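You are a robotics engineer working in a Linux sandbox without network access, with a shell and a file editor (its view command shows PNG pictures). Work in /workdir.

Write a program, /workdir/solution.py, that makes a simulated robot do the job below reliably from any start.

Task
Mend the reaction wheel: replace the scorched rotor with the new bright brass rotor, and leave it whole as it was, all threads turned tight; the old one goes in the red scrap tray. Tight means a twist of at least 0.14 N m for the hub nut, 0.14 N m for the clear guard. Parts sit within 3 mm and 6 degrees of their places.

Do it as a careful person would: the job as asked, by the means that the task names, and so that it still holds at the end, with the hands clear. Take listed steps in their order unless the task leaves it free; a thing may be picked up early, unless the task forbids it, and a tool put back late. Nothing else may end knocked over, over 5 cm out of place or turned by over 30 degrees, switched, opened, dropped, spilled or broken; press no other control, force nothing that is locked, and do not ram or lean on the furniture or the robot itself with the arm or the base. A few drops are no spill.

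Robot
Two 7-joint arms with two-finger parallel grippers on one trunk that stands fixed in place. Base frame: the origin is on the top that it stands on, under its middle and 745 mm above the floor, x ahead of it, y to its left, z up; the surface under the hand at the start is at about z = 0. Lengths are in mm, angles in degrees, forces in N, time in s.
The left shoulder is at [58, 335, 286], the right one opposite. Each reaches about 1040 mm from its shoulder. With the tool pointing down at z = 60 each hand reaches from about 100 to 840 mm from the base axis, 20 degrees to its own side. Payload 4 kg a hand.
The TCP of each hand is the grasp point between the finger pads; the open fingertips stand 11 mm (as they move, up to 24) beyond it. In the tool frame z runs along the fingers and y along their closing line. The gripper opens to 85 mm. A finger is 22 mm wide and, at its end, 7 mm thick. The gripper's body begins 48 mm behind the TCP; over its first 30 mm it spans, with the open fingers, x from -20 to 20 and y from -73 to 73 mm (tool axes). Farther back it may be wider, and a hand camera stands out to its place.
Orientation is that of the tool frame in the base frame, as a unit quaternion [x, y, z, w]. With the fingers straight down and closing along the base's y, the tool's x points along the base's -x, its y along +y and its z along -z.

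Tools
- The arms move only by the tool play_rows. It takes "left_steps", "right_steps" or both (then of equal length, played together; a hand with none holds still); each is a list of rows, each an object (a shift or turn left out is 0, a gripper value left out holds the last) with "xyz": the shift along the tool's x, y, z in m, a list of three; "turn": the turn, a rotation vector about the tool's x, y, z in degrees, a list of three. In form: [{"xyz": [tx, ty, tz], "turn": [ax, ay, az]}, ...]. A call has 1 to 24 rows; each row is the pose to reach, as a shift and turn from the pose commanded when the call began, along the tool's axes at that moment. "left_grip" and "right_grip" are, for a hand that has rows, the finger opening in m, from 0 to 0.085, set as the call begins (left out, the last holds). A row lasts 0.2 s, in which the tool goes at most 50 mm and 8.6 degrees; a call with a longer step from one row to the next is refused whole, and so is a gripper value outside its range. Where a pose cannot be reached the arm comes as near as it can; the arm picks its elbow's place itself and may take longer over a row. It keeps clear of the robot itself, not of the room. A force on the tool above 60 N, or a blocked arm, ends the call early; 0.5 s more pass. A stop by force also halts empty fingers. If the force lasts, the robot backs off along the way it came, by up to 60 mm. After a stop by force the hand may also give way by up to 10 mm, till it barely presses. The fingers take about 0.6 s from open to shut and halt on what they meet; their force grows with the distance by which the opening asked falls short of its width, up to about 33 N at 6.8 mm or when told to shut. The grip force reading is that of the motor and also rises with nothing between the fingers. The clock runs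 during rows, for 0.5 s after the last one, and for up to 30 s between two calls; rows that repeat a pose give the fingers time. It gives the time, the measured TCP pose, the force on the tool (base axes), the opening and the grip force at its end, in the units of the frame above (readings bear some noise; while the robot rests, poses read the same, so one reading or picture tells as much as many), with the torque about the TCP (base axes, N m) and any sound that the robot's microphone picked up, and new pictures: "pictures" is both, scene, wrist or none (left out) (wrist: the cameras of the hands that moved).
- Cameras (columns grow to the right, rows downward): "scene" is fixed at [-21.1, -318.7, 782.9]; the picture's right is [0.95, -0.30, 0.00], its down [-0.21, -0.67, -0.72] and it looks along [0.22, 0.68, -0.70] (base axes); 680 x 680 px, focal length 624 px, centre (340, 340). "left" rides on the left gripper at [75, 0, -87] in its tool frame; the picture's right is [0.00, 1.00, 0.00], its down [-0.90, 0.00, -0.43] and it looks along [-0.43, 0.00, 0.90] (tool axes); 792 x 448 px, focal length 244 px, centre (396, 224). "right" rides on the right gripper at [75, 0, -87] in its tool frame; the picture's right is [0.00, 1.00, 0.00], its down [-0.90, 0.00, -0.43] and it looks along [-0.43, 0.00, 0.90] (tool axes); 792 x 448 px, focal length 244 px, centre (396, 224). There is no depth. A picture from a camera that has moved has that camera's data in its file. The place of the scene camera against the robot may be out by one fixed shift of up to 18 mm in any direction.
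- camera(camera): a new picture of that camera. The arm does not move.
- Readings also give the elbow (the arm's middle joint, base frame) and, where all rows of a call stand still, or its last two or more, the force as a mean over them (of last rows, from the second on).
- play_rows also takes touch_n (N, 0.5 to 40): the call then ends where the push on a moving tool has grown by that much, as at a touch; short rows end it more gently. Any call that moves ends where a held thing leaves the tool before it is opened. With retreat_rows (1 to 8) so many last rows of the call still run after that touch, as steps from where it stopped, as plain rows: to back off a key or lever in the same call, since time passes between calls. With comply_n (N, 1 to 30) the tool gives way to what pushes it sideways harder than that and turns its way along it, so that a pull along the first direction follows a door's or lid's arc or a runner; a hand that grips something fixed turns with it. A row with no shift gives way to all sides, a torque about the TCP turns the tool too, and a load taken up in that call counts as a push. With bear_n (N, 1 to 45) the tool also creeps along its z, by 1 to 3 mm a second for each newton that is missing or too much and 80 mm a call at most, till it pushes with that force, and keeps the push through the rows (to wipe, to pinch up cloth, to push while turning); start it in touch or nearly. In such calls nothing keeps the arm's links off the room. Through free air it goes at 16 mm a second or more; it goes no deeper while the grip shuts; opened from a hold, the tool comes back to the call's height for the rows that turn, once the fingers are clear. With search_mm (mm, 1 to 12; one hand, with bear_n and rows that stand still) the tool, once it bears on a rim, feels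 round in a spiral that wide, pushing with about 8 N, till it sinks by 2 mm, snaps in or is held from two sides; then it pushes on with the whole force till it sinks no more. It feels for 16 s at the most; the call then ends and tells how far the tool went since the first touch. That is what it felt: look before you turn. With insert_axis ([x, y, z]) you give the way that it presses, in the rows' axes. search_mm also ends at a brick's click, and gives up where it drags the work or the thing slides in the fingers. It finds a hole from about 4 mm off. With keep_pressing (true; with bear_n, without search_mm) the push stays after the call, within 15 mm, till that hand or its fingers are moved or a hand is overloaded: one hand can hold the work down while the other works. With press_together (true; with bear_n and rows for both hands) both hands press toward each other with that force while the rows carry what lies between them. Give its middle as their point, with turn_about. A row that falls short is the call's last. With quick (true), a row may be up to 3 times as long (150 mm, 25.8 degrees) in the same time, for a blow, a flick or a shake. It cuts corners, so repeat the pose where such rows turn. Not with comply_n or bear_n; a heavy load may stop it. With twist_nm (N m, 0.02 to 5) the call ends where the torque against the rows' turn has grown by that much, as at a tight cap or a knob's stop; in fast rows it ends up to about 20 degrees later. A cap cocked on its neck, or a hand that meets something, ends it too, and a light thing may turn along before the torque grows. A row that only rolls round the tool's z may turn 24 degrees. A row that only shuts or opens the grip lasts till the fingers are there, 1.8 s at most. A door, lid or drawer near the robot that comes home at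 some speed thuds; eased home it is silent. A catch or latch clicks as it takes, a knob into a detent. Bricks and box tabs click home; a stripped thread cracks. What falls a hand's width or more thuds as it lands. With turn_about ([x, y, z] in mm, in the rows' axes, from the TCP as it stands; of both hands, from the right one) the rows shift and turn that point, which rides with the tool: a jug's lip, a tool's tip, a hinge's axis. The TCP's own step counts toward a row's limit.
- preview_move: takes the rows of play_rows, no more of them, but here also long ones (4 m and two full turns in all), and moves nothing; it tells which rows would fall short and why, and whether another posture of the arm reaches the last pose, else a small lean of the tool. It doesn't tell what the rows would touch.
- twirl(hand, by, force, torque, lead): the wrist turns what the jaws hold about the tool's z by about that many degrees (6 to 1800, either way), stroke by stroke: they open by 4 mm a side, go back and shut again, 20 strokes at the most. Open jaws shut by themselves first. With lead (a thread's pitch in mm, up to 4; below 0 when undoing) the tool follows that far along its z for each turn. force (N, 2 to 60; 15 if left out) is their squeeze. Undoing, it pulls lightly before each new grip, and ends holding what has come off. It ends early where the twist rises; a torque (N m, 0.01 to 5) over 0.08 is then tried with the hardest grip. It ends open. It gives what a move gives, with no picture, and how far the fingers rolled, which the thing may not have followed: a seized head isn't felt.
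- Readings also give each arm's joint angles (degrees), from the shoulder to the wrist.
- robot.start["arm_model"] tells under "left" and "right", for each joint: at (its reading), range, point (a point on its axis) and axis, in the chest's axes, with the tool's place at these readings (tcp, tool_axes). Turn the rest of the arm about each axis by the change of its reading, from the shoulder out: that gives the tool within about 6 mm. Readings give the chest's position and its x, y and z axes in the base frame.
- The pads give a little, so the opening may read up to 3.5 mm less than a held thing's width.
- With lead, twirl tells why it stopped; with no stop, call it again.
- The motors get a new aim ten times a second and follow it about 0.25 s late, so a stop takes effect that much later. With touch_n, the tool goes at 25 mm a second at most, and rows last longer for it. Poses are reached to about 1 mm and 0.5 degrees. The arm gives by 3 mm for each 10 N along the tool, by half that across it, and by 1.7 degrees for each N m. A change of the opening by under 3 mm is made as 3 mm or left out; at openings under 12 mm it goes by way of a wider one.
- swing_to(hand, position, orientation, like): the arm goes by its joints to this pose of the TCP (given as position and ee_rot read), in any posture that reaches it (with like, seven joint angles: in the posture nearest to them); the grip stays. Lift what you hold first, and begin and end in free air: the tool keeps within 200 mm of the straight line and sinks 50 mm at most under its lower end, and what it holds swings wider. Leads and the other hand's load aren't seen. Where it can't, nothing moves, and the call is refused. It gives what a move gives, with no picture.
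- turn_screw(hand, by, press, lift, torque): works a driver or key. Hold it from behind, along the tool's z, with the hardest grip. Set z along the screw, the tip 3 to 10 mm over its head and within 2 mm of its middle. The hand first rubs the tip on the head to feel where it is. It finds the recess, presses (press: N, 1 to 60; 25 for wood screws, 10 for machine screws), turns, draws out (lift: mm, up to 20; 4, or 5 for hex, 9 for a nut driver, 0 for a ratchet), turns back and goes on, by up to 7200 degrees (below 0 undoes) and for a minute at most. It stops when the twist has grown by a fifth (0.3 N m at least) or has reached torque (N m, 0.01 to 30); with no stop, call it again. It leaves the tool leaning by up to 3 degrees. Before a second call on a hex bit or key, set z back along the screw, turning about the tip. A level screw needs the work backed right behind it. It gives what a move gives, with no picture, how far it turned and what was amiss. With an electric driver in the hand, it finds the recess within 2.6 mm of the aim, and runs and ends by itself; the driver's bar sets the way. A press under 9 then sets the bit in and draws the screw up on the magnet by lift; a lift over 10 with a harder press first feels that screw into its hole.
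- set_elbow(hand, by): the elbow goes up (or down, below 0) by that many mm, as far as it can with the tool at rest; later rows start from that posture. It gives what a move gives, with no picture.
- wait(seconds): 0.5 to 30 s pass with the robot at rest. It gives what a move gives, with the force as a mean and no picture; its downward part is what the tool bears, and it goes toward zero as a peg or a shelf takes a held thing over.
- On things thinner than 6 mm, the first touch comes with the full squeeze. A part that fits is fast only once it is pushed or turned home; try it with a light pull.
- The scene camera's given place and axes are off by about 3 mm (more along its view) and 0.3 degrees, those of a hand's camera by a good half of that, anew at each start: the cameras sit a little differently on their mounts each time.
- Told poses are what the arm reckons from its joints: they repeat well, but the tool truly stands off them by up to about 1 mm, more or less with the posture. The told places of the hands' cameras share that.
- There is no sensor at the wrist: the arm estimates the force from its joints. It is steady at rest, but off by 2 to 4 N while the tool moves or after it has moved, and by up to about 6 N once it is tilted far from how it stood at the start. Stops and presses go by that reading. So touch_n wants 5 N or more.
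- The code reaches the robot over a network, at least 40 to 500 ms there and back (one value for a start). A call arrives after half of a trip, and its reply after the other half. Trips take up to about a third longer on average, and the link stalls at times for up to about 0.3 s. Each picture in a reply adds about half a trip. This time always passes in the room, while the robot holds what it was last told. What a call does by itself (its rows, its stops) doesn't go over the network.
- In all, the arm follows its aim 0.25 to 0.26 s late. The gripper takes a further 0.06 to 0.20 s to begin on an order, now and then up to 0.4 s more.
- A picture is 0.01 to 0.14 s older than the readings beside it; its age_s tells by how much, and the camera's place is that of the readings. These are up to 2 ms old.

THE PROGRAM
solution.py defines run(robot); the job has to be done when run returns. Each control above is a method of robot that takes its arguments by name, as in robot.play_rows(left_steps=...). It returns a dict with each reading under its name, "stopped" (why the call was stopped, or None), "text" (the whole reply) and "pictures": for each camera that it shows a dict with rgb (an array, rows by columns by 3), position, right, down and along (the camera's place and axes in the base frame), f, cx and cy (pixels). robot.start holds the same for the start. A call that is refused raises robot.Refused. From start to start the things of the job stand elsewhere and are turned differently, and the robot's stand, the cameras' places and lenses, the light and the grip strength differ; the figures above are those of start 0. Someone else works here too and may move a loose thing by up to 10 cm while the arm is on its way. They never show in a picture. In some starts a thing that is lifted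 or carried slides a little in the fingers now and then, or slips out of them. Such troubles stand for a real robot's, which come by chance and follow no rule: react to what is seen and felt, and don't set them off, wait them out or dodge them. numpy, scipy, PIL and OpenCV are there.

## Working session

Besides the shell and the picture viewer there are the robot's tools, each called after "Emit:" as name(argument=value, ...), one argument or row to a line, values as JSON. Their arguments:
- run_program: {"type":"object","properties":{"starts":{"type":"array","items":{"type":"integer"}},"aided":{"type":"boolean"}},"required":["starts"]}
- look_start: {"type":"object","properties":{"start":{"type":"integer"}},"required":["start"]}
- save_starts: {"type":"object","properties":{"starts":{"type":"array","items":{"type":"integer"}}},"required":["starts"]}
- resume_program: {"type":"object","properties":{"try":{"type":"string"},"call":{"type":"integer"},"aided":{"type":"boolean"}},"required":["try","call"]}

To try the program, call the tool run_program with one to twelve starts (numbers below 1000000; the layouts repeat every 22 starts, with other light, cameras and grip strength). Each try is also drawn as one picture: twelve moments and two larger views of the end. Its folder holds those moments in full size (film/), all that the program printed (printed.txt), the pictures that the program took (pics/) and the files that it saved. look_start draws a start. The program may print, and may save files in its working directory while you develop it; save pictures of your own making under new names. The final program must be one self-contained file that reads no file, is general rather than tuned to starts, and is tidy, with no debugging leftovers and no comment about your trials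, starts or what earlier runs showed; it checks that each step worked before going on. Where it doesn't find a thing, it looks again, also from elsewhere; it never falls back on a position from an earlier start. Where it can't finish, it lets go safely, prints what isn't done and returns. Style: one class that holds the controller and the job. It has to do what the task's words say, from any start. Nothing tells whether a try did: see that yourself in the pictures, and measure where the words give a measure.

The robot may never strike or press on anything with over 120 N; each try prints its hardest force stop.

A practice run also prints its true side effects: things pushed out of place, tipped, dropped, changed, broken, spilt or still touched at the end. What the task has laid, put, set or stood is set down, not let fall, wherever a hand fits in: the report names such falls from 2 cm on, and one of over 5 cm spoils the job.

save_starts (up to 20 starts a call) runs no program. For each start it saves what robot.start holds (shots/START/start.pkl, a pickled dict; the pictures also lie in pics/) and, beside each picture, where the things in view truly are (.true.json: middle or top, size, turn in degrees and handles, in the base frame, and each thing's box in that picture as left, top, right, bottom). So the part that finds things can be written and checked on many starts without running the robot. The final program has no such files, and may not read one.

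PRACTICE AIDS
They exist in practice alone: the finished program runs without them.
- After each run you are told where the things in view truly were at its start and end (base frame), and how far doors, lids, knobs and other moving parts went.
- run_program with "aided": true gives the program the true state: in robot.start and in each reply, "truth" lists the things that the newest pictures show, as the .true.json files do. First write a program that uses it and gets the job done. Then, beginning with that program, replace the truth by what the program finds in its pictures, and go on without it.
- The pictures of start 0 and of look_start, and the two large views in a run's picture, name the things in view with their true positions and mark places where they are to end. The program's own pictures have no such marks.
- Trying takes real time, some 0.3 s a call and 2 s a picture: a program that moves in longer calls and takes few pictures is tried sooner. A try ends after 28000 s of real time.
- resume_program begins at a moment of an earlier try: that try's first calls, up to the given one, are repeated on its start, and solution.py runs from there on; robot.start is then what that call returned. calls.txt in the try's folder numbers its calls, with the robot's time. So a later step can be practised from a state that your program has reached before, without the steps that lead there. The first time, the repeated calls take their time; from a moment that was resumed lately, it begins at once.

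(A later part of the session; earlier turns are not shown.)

```bash
cd /workdir; ls; ls dev | head -100; wc -l dev/p_*
```

```text
dev
dev_v17
dev_v22
dev_v25
pics
runs
shots
solution.py
start0
tmp
all.sh
base0.py
build.sh
cache.py
common.py
data.py
dbg.py
dbg_survey.py
drops.py
e1.py
e2.py
e3.py
e30.py
e31.py
e32.py
e33.py
ed.py
el.py
f.sh
g.sh
log.sh
p_0head.py
p_1motion.py
p_2vision.py
p_3look.py
p_4skills.py
p_5job.py
probe1.py
probe5.py
probe6.py
sheet.py
sim.py
t1.py
t10.py
t11.py
t12.py
t13.py
t14.py
t15.py
t16.py
t17.py
t2.py
t20.py
t21.py
t22.py
t23.py
t24.py
t25.py
t26.py
t27.py
t28.py
t3.py
t4.py
t5.py
t6.py
t7.py
t8.py
t9.py
tmp_probe.py
tw.py
vs.py
  132 dev/p_0head.py
  462 dev/p_1motion.py
  252 dev/p_2vision.py
  200 dev/p_3look.py
  302 dev/p_4skills.py
  111 dev/p_5job.py
 1459 total
```

```bash
cd /workdir/dev; cat p_0head* p_1motion*
```

```text
"""Mend the reaction wheel: swap the scorched rotor for the brass one and close the wheel up again.

Lengths are in mm and angles in degrees, in the robot's base frame.
"""
import itertools
from collections import namedtuple

import cv2
import numpy as np
from scipy.optimize import least_squares
from scipy.spatial.transform import Rotation

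# width: where it is gripped; tip: height of the fingertips over its foot; seat: its foot on the wheel;
# pitch and thread: pitch and length of its thread, if it has one.
Part = namedtuple("Part", "radius height width tip seat pitch thread")
PARTS = {
    "guard": Part(45, 86, 34, 71.5, 12, 1.5, 4.5),
    "nut": Part(12, 12, 23, 1.5, 59, 1.25, 7.5),
    "disc": Part(18, 13, 22, 4.0, 46, 0, 0),
    "scorched rotor": Part(28, 16, 56, 1.8, 30, 0, 0),
    "brass rotor": Part(28, 16, 56, 1.8, 30, 0, 0),
}
OLD, NEW = "scorched rotor", "brass rotor"
PLATE_TOP, SHAFT_TOP, TRAY_FLOOR = 12, 68, 4
SCREW_RADIUS, SCREW_TOP = 70.71, 13.4
# Points of an eighth of the wheel and the table around it, and how much less blue than the plate they are.
WHEEL_EIGHTH = ((56, 42, 12, 0), (44, 42, 12, 0), (54, 30, 12, 0), (54, 14, 12, 0), (50, 50, SCREW_TOP, 1),
                (72, 45, 6, 1), (72, 15, 6, 1), (34, 14, 22, 1), (21, 9, 46, 1.5))

# The leaflet is a board that leans back; its drawings are given across and up its face, from the middle of its
# foot (the wheel from above) and from there (the other dark ones, with their radius).
LEAFLET_HALF, LEAFLET_LEAN, LEAFLET_RISE, LEAFLET_FOOT = 210, 29.5, 266, 195
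LEAFLET_EYE = 126, 68
LEAFLET_MARKS = (-152, 50, 14), (-278, 31, 9), (-77, 144, 14), (24, 146, 13)

# Mixes of the logarithms of red, green and blue.
TINTS = {"light": (0.33, 0.33, 0.33), "dark": (-0.1, -0.4, -0.5), "black": (-1, 0, 0),
         "red": (1, -0.8, -0.2), "not red": (-1, 0.8, 0.2), "yellow": (0.2, 0.8, -1)}
# A round thing as it looks: its tint at one radius differs from that at another; the heights of its foot and top.
Blob = namedtuple("Blob", "tint inside outside foot top")
TRAY = Blob("red", 40, 96, 0, 30)
BLOBS = {
    "guard": Blob("light", 43.5, 50, 3, 6),
    "nut": Blob("red", 8, 16, 0, 12),
    "disc": Blob("black", 7.5, 15.5, 3, 11),
    "scorched rotor": Blob("dark", 22, 34, 0, 16),
    "brass rotor": Blob("yellow", 22, 34, 0, 16),
}
# The round outlines that each part shows from above: their radius, and their lower and upper edge.
RIMS = {"guard": ((17.2, 70, 86), (44.3, 0, 66)), "nut": ((11.8, 0, 12),), "disc": ((11, 3, 13), (18, 0, 3)),
        "scorched rotor": ((28, 0, 16),), "brass rotor": ((28, 0, 16),)}

HANDS = ("left", "right")
UPPER_ARM, FOREARM, HAND = 420.8, 314.4, 309.5
NEAREST, FARTHEST = 256, 726
CAMERA_OFFSET = 75
ROLLS = range(-150, 151, 10)
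# Heights: of a resting hand, of an empty hand over the closed wheel, of a part's foot over the shaft and the table.
HIGH, OVER_WHEEL, OVER_SHAFT, OVER_TABLE = 400, 135, 80, 24
TABLE_MIDDLE, TABLE_REACH = (100, 0), 680
# The twist (N m) that a tight thread must hold, the twist that ends a stroke, and how far the hand presses meanwhile.
TIGHT, TWIST_LIMIT, PRESS = 0.18, 0.38, 3
# The turn by which the hand strains a thread that has come home, to feel its twist; the pads give more on a small part.
STRAIN = {"nut": 8, "guard": 4}
# A load (N) that is more than a part weighs and less than the wheel does.
HEAVY = 5.5
# The outline of a finger and half the palm in the hand's own picture, from its centre, in focal lengths.
OPEN_FINGER = np.array([(32, 11), (48, 11), (66, 32), (82, 35), (118, 47), (146, 95), (0, 95), (0, 63), (40, 63), (45, 53),
                        (32, 32)]) / 100
SHUT_FINGER = np.array([(-2, 4), (10, 4), (17, 22), (37, 27), (72, 48), (142, 95), (0, 95), (0, 63), (0, 63), (0, 53),
                        (-2, 32)]) / 100

# A pose: the TCP, the heading of the hand's camera side, and the lean of the tool about its closing line.
Pose = namedtuple("Pose", "at heading lean")
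View = namedtuple("View", "hand position axes f centre logs")


class Trouble(Exception):
    """A step did not work out."""


class Dropped(Trouble):
    """The held part left the fingers."""

    def __init__(self, name):
        super().__init__(f"the {name} left the fingers")
        self.name = name


def wrap(angle, period=360):
    return (angle + period / 2) % period - period / 2


def unit(angle):
    return np.stack([np.cos(np.radians(angle)), np.sin(np.radians(angle))], -1)


def bearing(vector):
    vector = np.asarray(vector)
    return np.degrees(np.arctan2(vector[..., 1], vector[..., 0]))


def local(points, place):
    """The x and y of points in the frame of a place (x, y, turn)."""
    shift = points[..., :2] - place[:2]
    return shift @ unit(place[2]), shift @ unit(place[2] + 90)


class Mender:
    """The controller of both arms, the vision and the job."""

    def __init__(self, robot):
        self.robot = robot
        self.now = robot.start
        chest = np.array(self.now["chest position"], float)
        self.shoulder = {hand: chest + [*self.now["arm_model"][hand]["point"][0][:2], 0] for hand in HANDS}
        self.aim = {hand: self.measured(hand) for hand in HANDS}
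        self.pose = {hand: Pose(at, float(bearing(turn.apply([1, 0, 0]))), 0) for hand, (at, turn) in self.aim.items()}
        self.mount = {hand: np.zeros(6) for hand in HANDS}
        self.far, self.near = sorted(HANDS, key=lambda hand: abs(self.pose[hand].at[1]))
        self.hand = self.main = self.span = None
        self.planned = False
        self.held, self.offset, self.idle_force = None, 0, 0
        self.wheel = self.tray = self.leaflet = None
        self.stack = ["scorched rotor", "disc", "nut", "guard"]
        self.rise = {"nut": 0.0, "guard": 0.0}
        self.tight = set()
        self.loose = {}
        self.table = self.relay = None
        self.barred, self.shunned = [], np.zeros(len(ROLLS))
        self.chance = np.random.default_rng(0)

    # ---------------------------------------------------------------- readings and rows

    def reading(self, name):
        return self.now[f"{self.hand}_{name}"]

    def measured(self, hand):
        return np.array(self.now[f"{hand}_position"], float), Rotation.from_quat(self.now[f"{hand}_ee_rot"])

    def rows(self, places, turns):
        """The rows that lead from the commanded pose through these tool poses."""
        at, turn = self.aim[self.hand]
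        shifts = turn.inv().apply(places - at) / 1000
        rolls = (turn.inv() * turns).as_rotvec(degrees=True)
        return [{"xyz": shift.tolist(), "turn": roll.tolist()} for shift, roll in zip(shifts, rolls)]

    def play(self, places, turns, opening=None, free=True, **limits):
        """Play tool poses, one a row, and keep track of the commanded pose. Returns why it stopped, or None."""
        hand, first = self.hand, 0
        at, turn = self.aim[hand]
        swing = (turn.inv() * turns[0]).as_rotvec(degrees=True)
        extra = int(max(np.linalg.norm(places[0] - at) / 49, np.hypot(*swing[:2]) / 3, abs(swing[2]) / 20))
        if extra:
            shares = np.arange(1, extra + 2)[:-1, None] / (extra + 1)
            places = np.r_[at + shares * (places[0] - at), places]
            turns = Rotation.concatenate([turn * Rotation.from_rotvec(shares * swing, degrees=True), turns])
        while first < len(places):
            count = int(np.ceil((len(places) - first) / np.ceil((len(places) - first) / 24)))
            swept = np.degrees((self.aim[hand][1].inv() * turns[first:first + count]).magnitude())
            count = max(1, int(np.argmax(np.append(swept, 180) > 170)))
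            last = first + count - 1
            order = {f"{hand}_steps": self.rows(places[first:last + 1], turns[first:last + 1]), **limits}
            if opening is not None:
                order[f"{hand}_grip"] = opening / 1000
            length = np.linalg.norm(places[last] - self.aim[hand][0])
            self.now = self.robot.play_rows(**order)
            at, turn = self.measured(hand)
            stop = self.now["stopped"] or ("out of reach" if "out of reach" in self.now["text"] else None)
            if stop:
                self.aim[hand] = at, turn
            else:
                gain = min(0.3 + length / 400, 0.9) if free else 0
                error = (turns[last].inv() * turn).as_rotvec()
                self.aim[hand] = (places[last] + gain * (at - places[last]),
                                  turns[last] * Rotation.from_rotvec(error * min(gain, 0.4)))
            if self.held and self.reading("gripper_width") < PARTS[self.held].width - 6:
                name, self.held = self.held, None
                self.loose[name] = np.r_[at[:2], 0]
                self.resync()
                raise Dropped(name)
            if stop:
                self.resync()
                return stop
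            first = last + 1
        return None

    def resync(self):
        """Take the measured place and heading as the hand's pose, after a move that ended early."""
        (at, turn), (_, heading, lean) = self.measured(self.hand), self.pose[self.hand]
        self.pose[self.hand] = Pose(at, heading + wrap(bearing(turn.apply([0, 1, 0])) + 90 - heading), lean)

    def grip(self, opening):
        """Set the opening with the hand at rest, and return the width that is read."""
        at, turn = self.aim[self.hand]
        self.play(np.array([at, at]), Rotation.concatenate([turn, turn]), opening=opening, free=False)
        return self.reading("gripper_width")

    # ---------------------------------------------------------------- the arm's shape and the room

    @staticmethod
    def fingertip(opening):
        """How far the fingertips stand beyond the TCP."""
        return np.interp(opening, [0, 28, 42, 56, 70, 85], [24.2, 23.8, 22.3, 19.8, 16, 11])

    def polar(self, hand, pose):
        """A pose as bearing and distance from the arm's foot, height, roll of the wrist, and lean."""
        shift = pose.at[:2] - self.shoulder[hand][:2]
        azimuth = bearing(shift)
        return np.array([azimuth, np.hypot(*shift), pose.at[2], wrap(pose.heading - azimuth), pose.lean])

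    def tool_poses(self, hand, polar):
        """Tool places and turns for polar poses, and the tilt that was added to bring the wrist in reach."""
        azimuth, radius, height, roll, lean = np.atleast_2d(polar).T
        places = np.c_[self.shoulder[hand][:2] + radius[:, None] * unit(azimuth), height]
        upright = Rotation.from_euler("ZXY", np.c_[azimuth + roll, np.full_like(roll, 180), lean], degrees=True)
        across = np.c_[unit(azimuth + 90), np.zeros_like(roll)]
        tilt = np.zeros_like(roll)
        for _ in range(8):
            turns = Rotation.from_rotvec(across * tilt[:, None], degrees=True) * upright
            span = np.linalg.norm(places - HAND * turns.apply([0, 0, 1]) - self.shoulder[hand], axis=1)
            tilt = np.clip(tilt + (np.clip(span, NEAREST, FARTHEST) - span) / 5.4, -35, 35)
        return places, turns, tilt

    def elbows(self, hand, wrists):
        """Where the elbow stands, at its highest, for these wrist places."""
        line = wrists - self.shoulder[hand]
        span = np.linalg.norm(line, axis=1, keepdims=True)
        line = line / span
        up = [0, 0, 1] - line * line[:, 2:]
        along = (span ** 2 + UPPER_ARM ** 2 - FOREARM ** 2) / (2 * span)
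        rise = np.sqrt(np.maximum(UPPER_ARM ** 2 - along ** 2, 0))
        return self.shoulder[hand] + along * line + rise * up / np.linalg.norm(up, axis=1, keepdims=True)

    def hand_balls(self, opening):
        """Balls (x, y, z, radius) in the tool frame that cover the hand."""
        tip, half = self.fingertip(opening), opening / 2
        balls = [(0, 0, -75, 34), (0, 0, -105, 40), (-40, 0, -100, 24), (84, 0, -97, 23), (55, 0, -112, 14)]
        balls += [(0, 0, z, 41) for z in (-140, -180, -220, -260)] + [(0, 0, -HAND, 54)]
        for side in (-1, 1):
            balls += [(0, side * (half - 1), tip - 11, 11), (0, side * (half + 2), tip - 28, 13),
                      (0, side * (half + 10), tip - 60, 21), (0, side * (44 + half / 5), -90, 21),
                      (58, side * 24, -145, 26)]
        return np.array(balls, float)

    def rest_pose(self, hand):
        """Where an idle hand waits: drawn in, or turned outward if its arm stands among the work."""
        if hand != self.near:
            return self.lookout(hand)
        side = np.sign(self.shoulder[hand][1])
        return Pose(np.array([self.shoulder[hand][0], self.shoulder[hand][1] + 310 * side, HIGH]), 90 * side, 0)

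    def lookout(self, hand):
        """The pose from which a hand's camera sees the table around the arm's foot."""
        return Pose(np.array([230, 250 * np.sign(self.shoulder[hand][1]), HIGH]), 0, 0)

    @staticmethod
    def outside(*overshoots):
        """The distance to a solid, from how far a point lies beyond each of its pairs of faces."""
        overshoots = np.array(np.broadcast_arrays(*overshoots))
        return np.linalg.norm(np.maximum(overshoots, 0), axis=0) + np.minimum(overshoots.max(0), 0)

    @staticmethod
    def off_line(points, one, other):
        line = np.subtract(other, one)
        share = np.clip((points - one) @ line / (line @ line), 0, 1)
        return np.linalg.norm(points - one - share[..., None] * line, axis=-1)

    def off_robot(self, hand, points):
        """The distance from points to the mast and to the other arm at rest."""
        x, y, z = np.moveaxis(points, -1, 0)
        other = HANDS[hand == "left"]
        shoulder = self.shoulder[other]
        rest = self.rest_pose(other).at
        wrist = rest + [0, 0, HAND]
        elbow = self.elbows(other, wrist[None])[0]
        return np.min([
            self.outside(np.hypot(x, y) - 51, z - 50),
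            self.outside(np.hypot(x, y) - 42, z - 90),
            self.outside(abs(x + 25) - 98, abs(y) - 29, abs(z - 99) - 10),
            self.outside(np.hypot(x + 85, y) - 37, abs(z - 108) - 19),
            self.off_line(points, (-3, 0, 100), (-200, 0, 900)) - 22,
            self.off_line(points, shoulder * [1, 1, 0], shoulder) - 49,
            self.off_line(points, shoulder - [0, 0, 25], elbow) - 62,
            self.off_line(points, elbow, wrist) - 60,
            self.off_line(points, wrist, rest) - 85], axis=0)

    def solids(self):
        """The radius and top of each round thing on the wheel's axis."""
        parts = [(PARTS[name].radius, PARTS[name].seat + self.rise.get(name, 0) + PARTS[name].height) for name in self.stack]
        return [(41, 22), (22, 30), (5, SHAFT_TOP)] + parts

    def support(self, xy):
        """The height of what a loose part would lie on at this place."""
        x, y = local(xy, self.wheel)
        if max(abs(x), abs(y)) < 60:
            return max([PLATE_TOP] + [top for radius, top in self.solids() if np.hypot(x, y) < radius])
        x, y = local(xy, self.tray)
        return TRAY_FLOOR if abs(x) < 63 and abs(y) < 48 else 0

    def off_leaflet(self, points):
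< truncated lines 302-332 >
...m and its load, and the tilt that the pose needs."""
        places, turns, tilt = self.tool_poses(hand, polar)
        balls = self.hand_balls(opening)
        if load:
            part = PARTS[load]
            foot = self.fingertip(part.width) + part.tip
            balls = np.r_[balls, [(*(part.radius - 6) * unit(a), foot - 6, 6) for a in range(0, 360, 30)],
                          [(0, 0, foot - 6, 6)]]
        points = places[:, None] + np.einsum("nij,kj->nki", turns.as_matrix(), balls[:, :3])
        shoulder = self.shoulder[hand]
        own = self.off_line(points, shoulder * [1, 1, 0], shoulder) - 60
        gaps = np.min([self.off_robot(hand, points), self.off_things(points, skip), own], axis=0) - balls[:, 3]
        wrists = places - HAND * turns.apply([0, 0, 1])
        elbows = self.elbows(hand, wrists)
        share = np.linspace(0, 0.8, 5)[:, None]
        links = np.concatenate([elbows[:, None] + share * (end - elbows)[:, None] for end in (wrists, shoulder)], 1)
        link_gaps = np.minimum(self.off_robot(hand, links), self.off_things(links)) - 48
        return np.minimum(gaps.min(1), link_gaps.min(1)), tilt

    # ---------------------------------------------------------------- moves

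    def timed(self, way, step, roll_step=8.0, ease=True):
        """Tool poses along a polar way, one a row, of at most step mm each and gentle at both ends."""
        fine = self.filled(way, 240)
        places, turns, _ = self.tool_poses(self.hand, fine)
        cost = np.maximum(np.linalg.norm(np.diff(places, axis=0), axis=1) / step,
                          np.degrees((turns[:-1].inv() * turns[1:]).magnitude()) / roll_step)
        clock = np.r_[0, np.cumsum(cost + 1e-9)]
        ramp = [0.3, 0.65] if ease and clock[-1] > 2.5 else []
        beats = np.array(ramp + [1] * max(1, int(np.ceil(clock[-1] - 2 * sum(ramp)))) + ramp[::-1])
        times = np.cumsum(beats) / beats.sum() * clock[-1]
        return self.tool_poses(self.hand, np.array([np.interp(times, clock, column) for column in fine.T]).T)[:2]

    def reachable(self, way):
        """Whether the robot itself finds this polar way in reach."""
        places, turns = self.timed(way, 60, 25, ease=False)
        keep = np.unique(np.linspace(0, len(places) - 1, min(len(places), 24)).round().astype(int))
        at, turn = self.aim[self.hand]
        swept = np.degrees((turn.inv() * turns[keep]).magnitude())
        keep = keep[:max(1, int(np.argmax(np.append(swept, 180) > 170)))]
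        try:
            reply = self.robot.preview_move(**{f"{self.hand}_steps": self.rows(places[keep], turns[keep])})
        except self.robot.Refused:
            return True
        return "fall short" not in reply["text"]

    @staticmethod
    def filled(way, count):
        """About so many polar poses along a way."""
        return np.concatenate([np.linspace(one, other, max(count // (len(way) - 1), 3)) for one, other in zip(way, way[1:])])

    def bare(self, places):
        """How far the bare table reaches around these places."""
        cells, room = self.table
        index = np.round((places - cells[0, 0, :2]) / (cells[1, 1, :2] - cells[0, 0, :2])).astype(int)
        return room[tuple(np.clip(index, 0, len(room) - 1).T)]

    def carrying_height(self):
        return self.grasp_pose(self.held, np.array([0, 0, OVER_TABLE]), 0, self.pose[self.hand].lean).at[2]

    def hugging(self, way):
        """A polar way, brought down to where the held part rides just clear of the table and of what stands on it."""
        fine, rises = self.filled(way, 48), np.r_[0:80:8, 96, 130, 180, 240]
        stacked = np.tile(fine, (len(rises), 1, 1))
        stacked[..., 2] = self.carrying_height() + rises[:, None]
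        gaps, _ = self.clearance(self.hand, stacked.reshape(-1, 5), PARTS[self.held].width, self.held)
        places = self.tool_poses(self.hand, fine)[0][:, :2]
        costs = rises[:, None] + 2 * np.clip(11 - gaps.reshape(len(rises), -1), 0, None) ** 2
        costs[rises < 16] += 40 * (self.bare(places) < 3)
        along = np.r_[0, np.cumsum(np.linalg.norm(np.diff(places, axis=0), axis=1))]
        fine[:, 2] = (stacked[costs.argmin(0), 0, 2] - 1.5 * abs(along[:, None] - along)).max(1)
        return [way[0], *fine, way[-1]]

    def plain_ways(self, start, end):
        """Polar ways that go straight, or up, across and down, with or without a bend inward or outward."""
        floor = max(start[2], end[2])
        ways = [[start, end]] + ([self.hugging([start, end])] if self.held else [])
        for top in [floor] + [z for z in (floor + 40, floor + 90, 310, HIGH) if z > floor + 20]:
            rise, fall = (np.r_[pose[:2], top, pose[3:]] for pose in (start, end))
            ways.append([start, rise, fall, end])
            for bulge, (first, second) in itertools.product((0, -90, 90, -200), ((0.25, 0.75), (0.02, 0.5), (0.5, 0.98))):
                out, back = rise + first * (fall - rise), rise + second * (fall - rise)
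                out[3], back[3] = rise[3], fall[3]
                for via in (out, back):
                    via[1] = np.clip(via[1] + bulge, 200, 700)
                ways.append([start, rise, out, back, fall, end])
                if self.held and top == floor:
                    ways.append(self.hugging([start, out, back, end]))
        return ways

    def detours(self, start, end):
        """Polar ways through two poses that are drawn at random."""
        def clear(ones, others):
            return self.own_clearance(np.linspace(ones, others, 14).reshape(-1, 5))[0].reshape(14, -1).min(0) > 3

        low, high, up = np.minimum(start, end), np.maximum(start, end), np.array([0, 0, 30, 0, 0])
        vias = self.chance.uniform([low[0] - 25, 190, low[2], low[3] - 30, low[4]],
                                   [high[0] + 25, 720, HIGH, high[3] + 30, high[4]], (400, 5))
        vias = vias[abs(vias[:, 3]) < 165]
        outs, backs = vias[clear(start + up, vias)], vias[clear(end + up, vias)]
        if not len(outs) or not len(backs):
            return []
        outs, backs = self.chance.choice(outs, 500), self.chance.choice(backs, 500)
        ways = [[start, start + up, outs[k], backs[k], end + up, end] for k in np.flatnonzero(clear(outs, backs))]
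        ways = sorted(ways, key=lambda way: np.linalg.norm(np.diff(way, axis=0) * [7, 1, 1, 0.6, 0], axis=1).sum())[:20]
        return ways + [self.hugging(way) for way in ways if self.held]

    def own_clearance(self, polar):
        return self.clearance(self.hand, polar, max(self.reading("gripper_width"), 20), self.held)

    def best_ways(self, ways):
        """Those of the ways that keep clear of everything, the best first.

        A part is carried low and over the table, so that it doesn't fall far if it leaves the fingers.
        """
        ranked = []
        for way in ways:
            fine = self.filled(way, 120)
            gaps, tilt = self.own_clearance(fine)
            if gaps.min() < min(3, gaps[0] - 1, gaps[-1] - 1) or abs(tilt).max() > 30:
                continue
            places = self.tool_poses(self.hand, fine)[0]
            steps = np.linalg.norm(np.diff(places, axis=0), axis=1) + 0.6 * abs(np.diff(fine[:, 3]))
            costs = 1 + np.clip(25 - gaps, 0, 25) ** 2 / 40 + abs(tilt) / 15
            if self.held:
                costs += np.clip(fine[:, 2] - self.carrying_height(), 0, None) / 4 + 20 * (self.bare(places[:, :2]) < 0)
            ranked.append((steps @ costs[1:], len(ranked), way))
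        return [way for _, _, way in sorted(ranked)[:5]]

    def travel(self, goal, then=None, opening=None):
        """Go to a pose by a clear way, from which the pose "then" must be in reach too. Returns whether it did."""
        onward = [] if then is None else [self.polar(self.hand, then)]
        for _ in range(2):
            ends = self.polar(self.hand, self.pose[self.hand]), self.polar(self.hand, goal)
            ways = (way for find in (self.plain_ways, self.detours) for way in self.best_ways(find(*ends)))
            way = next((way for way in ways if self.reachable(way + onward)), None)
            if way is None:
                break
            stop = self.play(*self.timed(way, 24 if self.held else 45), opening=opening)
            if stop is None:
                self.pose[self.hand] = goal
                self.mind_elbow()
                return True
            if stop != "out of reach":
                raise Trouble("the arm met something on its way")
        return False

    def shift(self, goal, step=20, roll_step=8.0, **options):
        """Go straight to a pose near by. Returns why the move stopped, or None."""
        way = [self.polar(self.hand, self.pose[self.hand]), self.polar(self.hand, goal)]
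        stop = self.play(*self.timed(way, step, roll_step, ease=step > 5), **options)
        if stop is None:
            self.pose[self.hand] = goal
        return stop

    def settle(self, goal, step=20, **options):
        """Go straight to a pose near by, and try again till the hand stands within half a millimetre of it."""
        for _ in range(3):
            stop = self.shift(goal, step, **options)
            if stop or np.linalg.norm((self.measured(self.hand)[0] - goal.at) * [1, 1, 0.5]) < 0.6:
                return

    def raised(self, by, pose=None):
        pose = pose or self.pose[self.hand]
        return pose._replace(at=pose.at + [0, 0, by])

    def use(self, hand):
        """Make this the working hand; the other one goes to rest first."""
        if self.hand not in (None, hand):
            self.rest()
        self.hand = hand

    def rest(self):
        goal = self.rest_pose(self.hand)
        if np.linalg.norm(self.pose[self.hand].at - goal.at) > 5 and not self.travel(goal):
            raise Trouble(f"the {self.hand} hand has no clear way to its rest")

    def upright(self):
        """The elbow's place and the joint angles with which the arm would stand in an upright plane."""
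        hand = self.hand
        at, turn = self.aim[hand]
        azimuth, _, _, roll, _ = self.polar(hand, self.pose[hand])
        wrist = at - HAND * turn.apply([0, 0, 1])
        elbow = self.elbows(hand, wrist[None])[0]
        upper, fore, tool = (bearing([link[2], link[:2] @ unit(azimuth)]) % 360
                             for link in (elbow - self.shoulder[hand], wrist - elbow, at - wrist))
        sense = np.sign(self.robot.start["arm_model"][hand]["axis"][0][2])
        return elbow, np.array([sense * azimuth, wrap(upper), 0, wrap(fore - upper), 0, wrap(tool - fore), sense * roll])

    def square_up(self):
        """Swing the arm by its joints into its upright plane; the hand has to be high in free air."""
        at, turn = self.aim[self.hand]
        try:
            self.now = self.robot.swing_to(hand=self.hand, position=at.tolist(), orientation=turn.as_quat().tolist(),
                                           like=self.upright()[1].tolist())
        except self.robot.Refused:
            return
        self.aim[self.hand] = self.measured(self.hand)

    def mind_elbow(self):
        """Bring the elbow back to its highest, from which it drifts as the hand swings and rolls.

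        An upper arm that has gone over backward can't be righted that way; the hand is taken up for it.
        """
        pose, joints = self.pose[self.hand], self.reading("joint angles")
        high = self.raised(HIGH - pose.at[2])
        elbow, angles = self.upright()
        drift = elbow - self.reading("elbow")
        if pose.at[2] > HIGH - 5:
            if abs(joints[2]) > 25:
                self.square_up()
        elif joints[1] * angles[1] > 0:
            if drift[2] > 25:
                self.now = self.robot.set_elbow(hand=self.hand, by=float(drift[2]))
        elif (np.linalg.norm(drift) > 150 and not self.held
              and self.best_ways([[self.polar(self.hand, pose), self.polar(self.hand, high)]])):
            if self.shift(high, 45) is None:
                self.square_up()
            self.shift(pose, 45)

    # ---------------------------------------------------------------- where and how to take a part

    def grasp_pose(self, name, foot, heading, lean=0):
        """The pose in which the hand holds a part whose foot is at this place."""
        part = PARTS[name]
        sine, cosine = np.sin(np.radians(lean)), np.cos(np.radians(lean))
        back = self.fingertip(part.width)
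        ahead = (back - 6) * sine + (self.offset if name == self.held else 0)
        return Pose(np.array([*foot[:2] - ahead * unit(heading),
                              foot[2] + part.tip + 11 * abs(sine) + back * cosine]), heading, lean)

    def wheel_pose(self, name, rise, heading):
        """The pose in which the hand holds a part on the wheel's axis, so far over its seat."""
        return self.grasp_pose(name, np.array([*self.wheel[:2], PARTS[name].seat + rise]), heading)

    def grasps(self, hand, name, foot, leans=(0, 10, -10, 20, -20, 30, -30), skip=(), spare=14):
        """The clear ways for a hand to hold a part at this place, as (cost, pose), the best first."""
        azimuth = bearing(foot[:2] - self.shoulder[hand][:2])
        poses = [self.grasp_pose(name, foot, azimuth + roll, lean) for lean in leans for roll in ROLLS]
        low = np.array([self.polar(hand, pose) for pose in poses])
        found = [self.clearance(hand, low + [0, 0, rise, 0, 0], PARTS[name].width + spare, skip=(name, *skip))
                 for rise in (0, 30, 60)]
        gaps, tilt = np.min([gap for gap, _ in found], axis=0), found[0][1]
        costs = np.clip(20 - gaps, 0, 20) + abs(low[:, 4]) + abs(low[:, 3]) / 30 + np.resize(self.shunned, len(poses))
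        return [(costs[k], poses[k]) for k in np.argsort(costs) if gaps[k] > 2 and abs(tilt[k]) < 0.2]

    def shun(self, pose):
        """Make grasps like one that didn't work out less welcome."""
        self.shunned += 12 * (abs(np.array(ROLLS) - self.polar(self.hand, pose)[3]) < 35)

    def stroke_ranges(self, hand):
        """The ranges of headings through which a hand can turn over the wheel, as (worth, low, high), the best first."""
        rolls = np.arange(-140, 141, 10)
        azimuth = bearing(self.wheel[:2] - self.shoulder[hand][:2])
        gaps = np.full(len(rolls), 999.0)
        for name, rise in (("guard", 0), ("guard", 10), ("nut", 0), ("disc", 0)):
            polar = [self.polar(hand, self.wheel_pose(name, rise, azimuth + roll)) for roll in rolls]
            gap, tilt = self.clearance(hand, np.array(polar), PARTS[name].width + 14, skip=("wheel",))
            gaps = np.minimum(gaps, np.where(abs(tilt) < 0.2, gap, -1))
        return sorted(((size * 10 + min(gaps[k:k + size + 1].min(), 25) * 2 - abs(rolls[k] + size * 5) / 4,
                        azimuth + rolls[k], azimuth + rolls[k + size])
                       for size in (15, 12, 9, 6) for k in range(len(rolls) - size) if gaps[k:k + size + 1].min() > 4),
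                      reverse=True)
```

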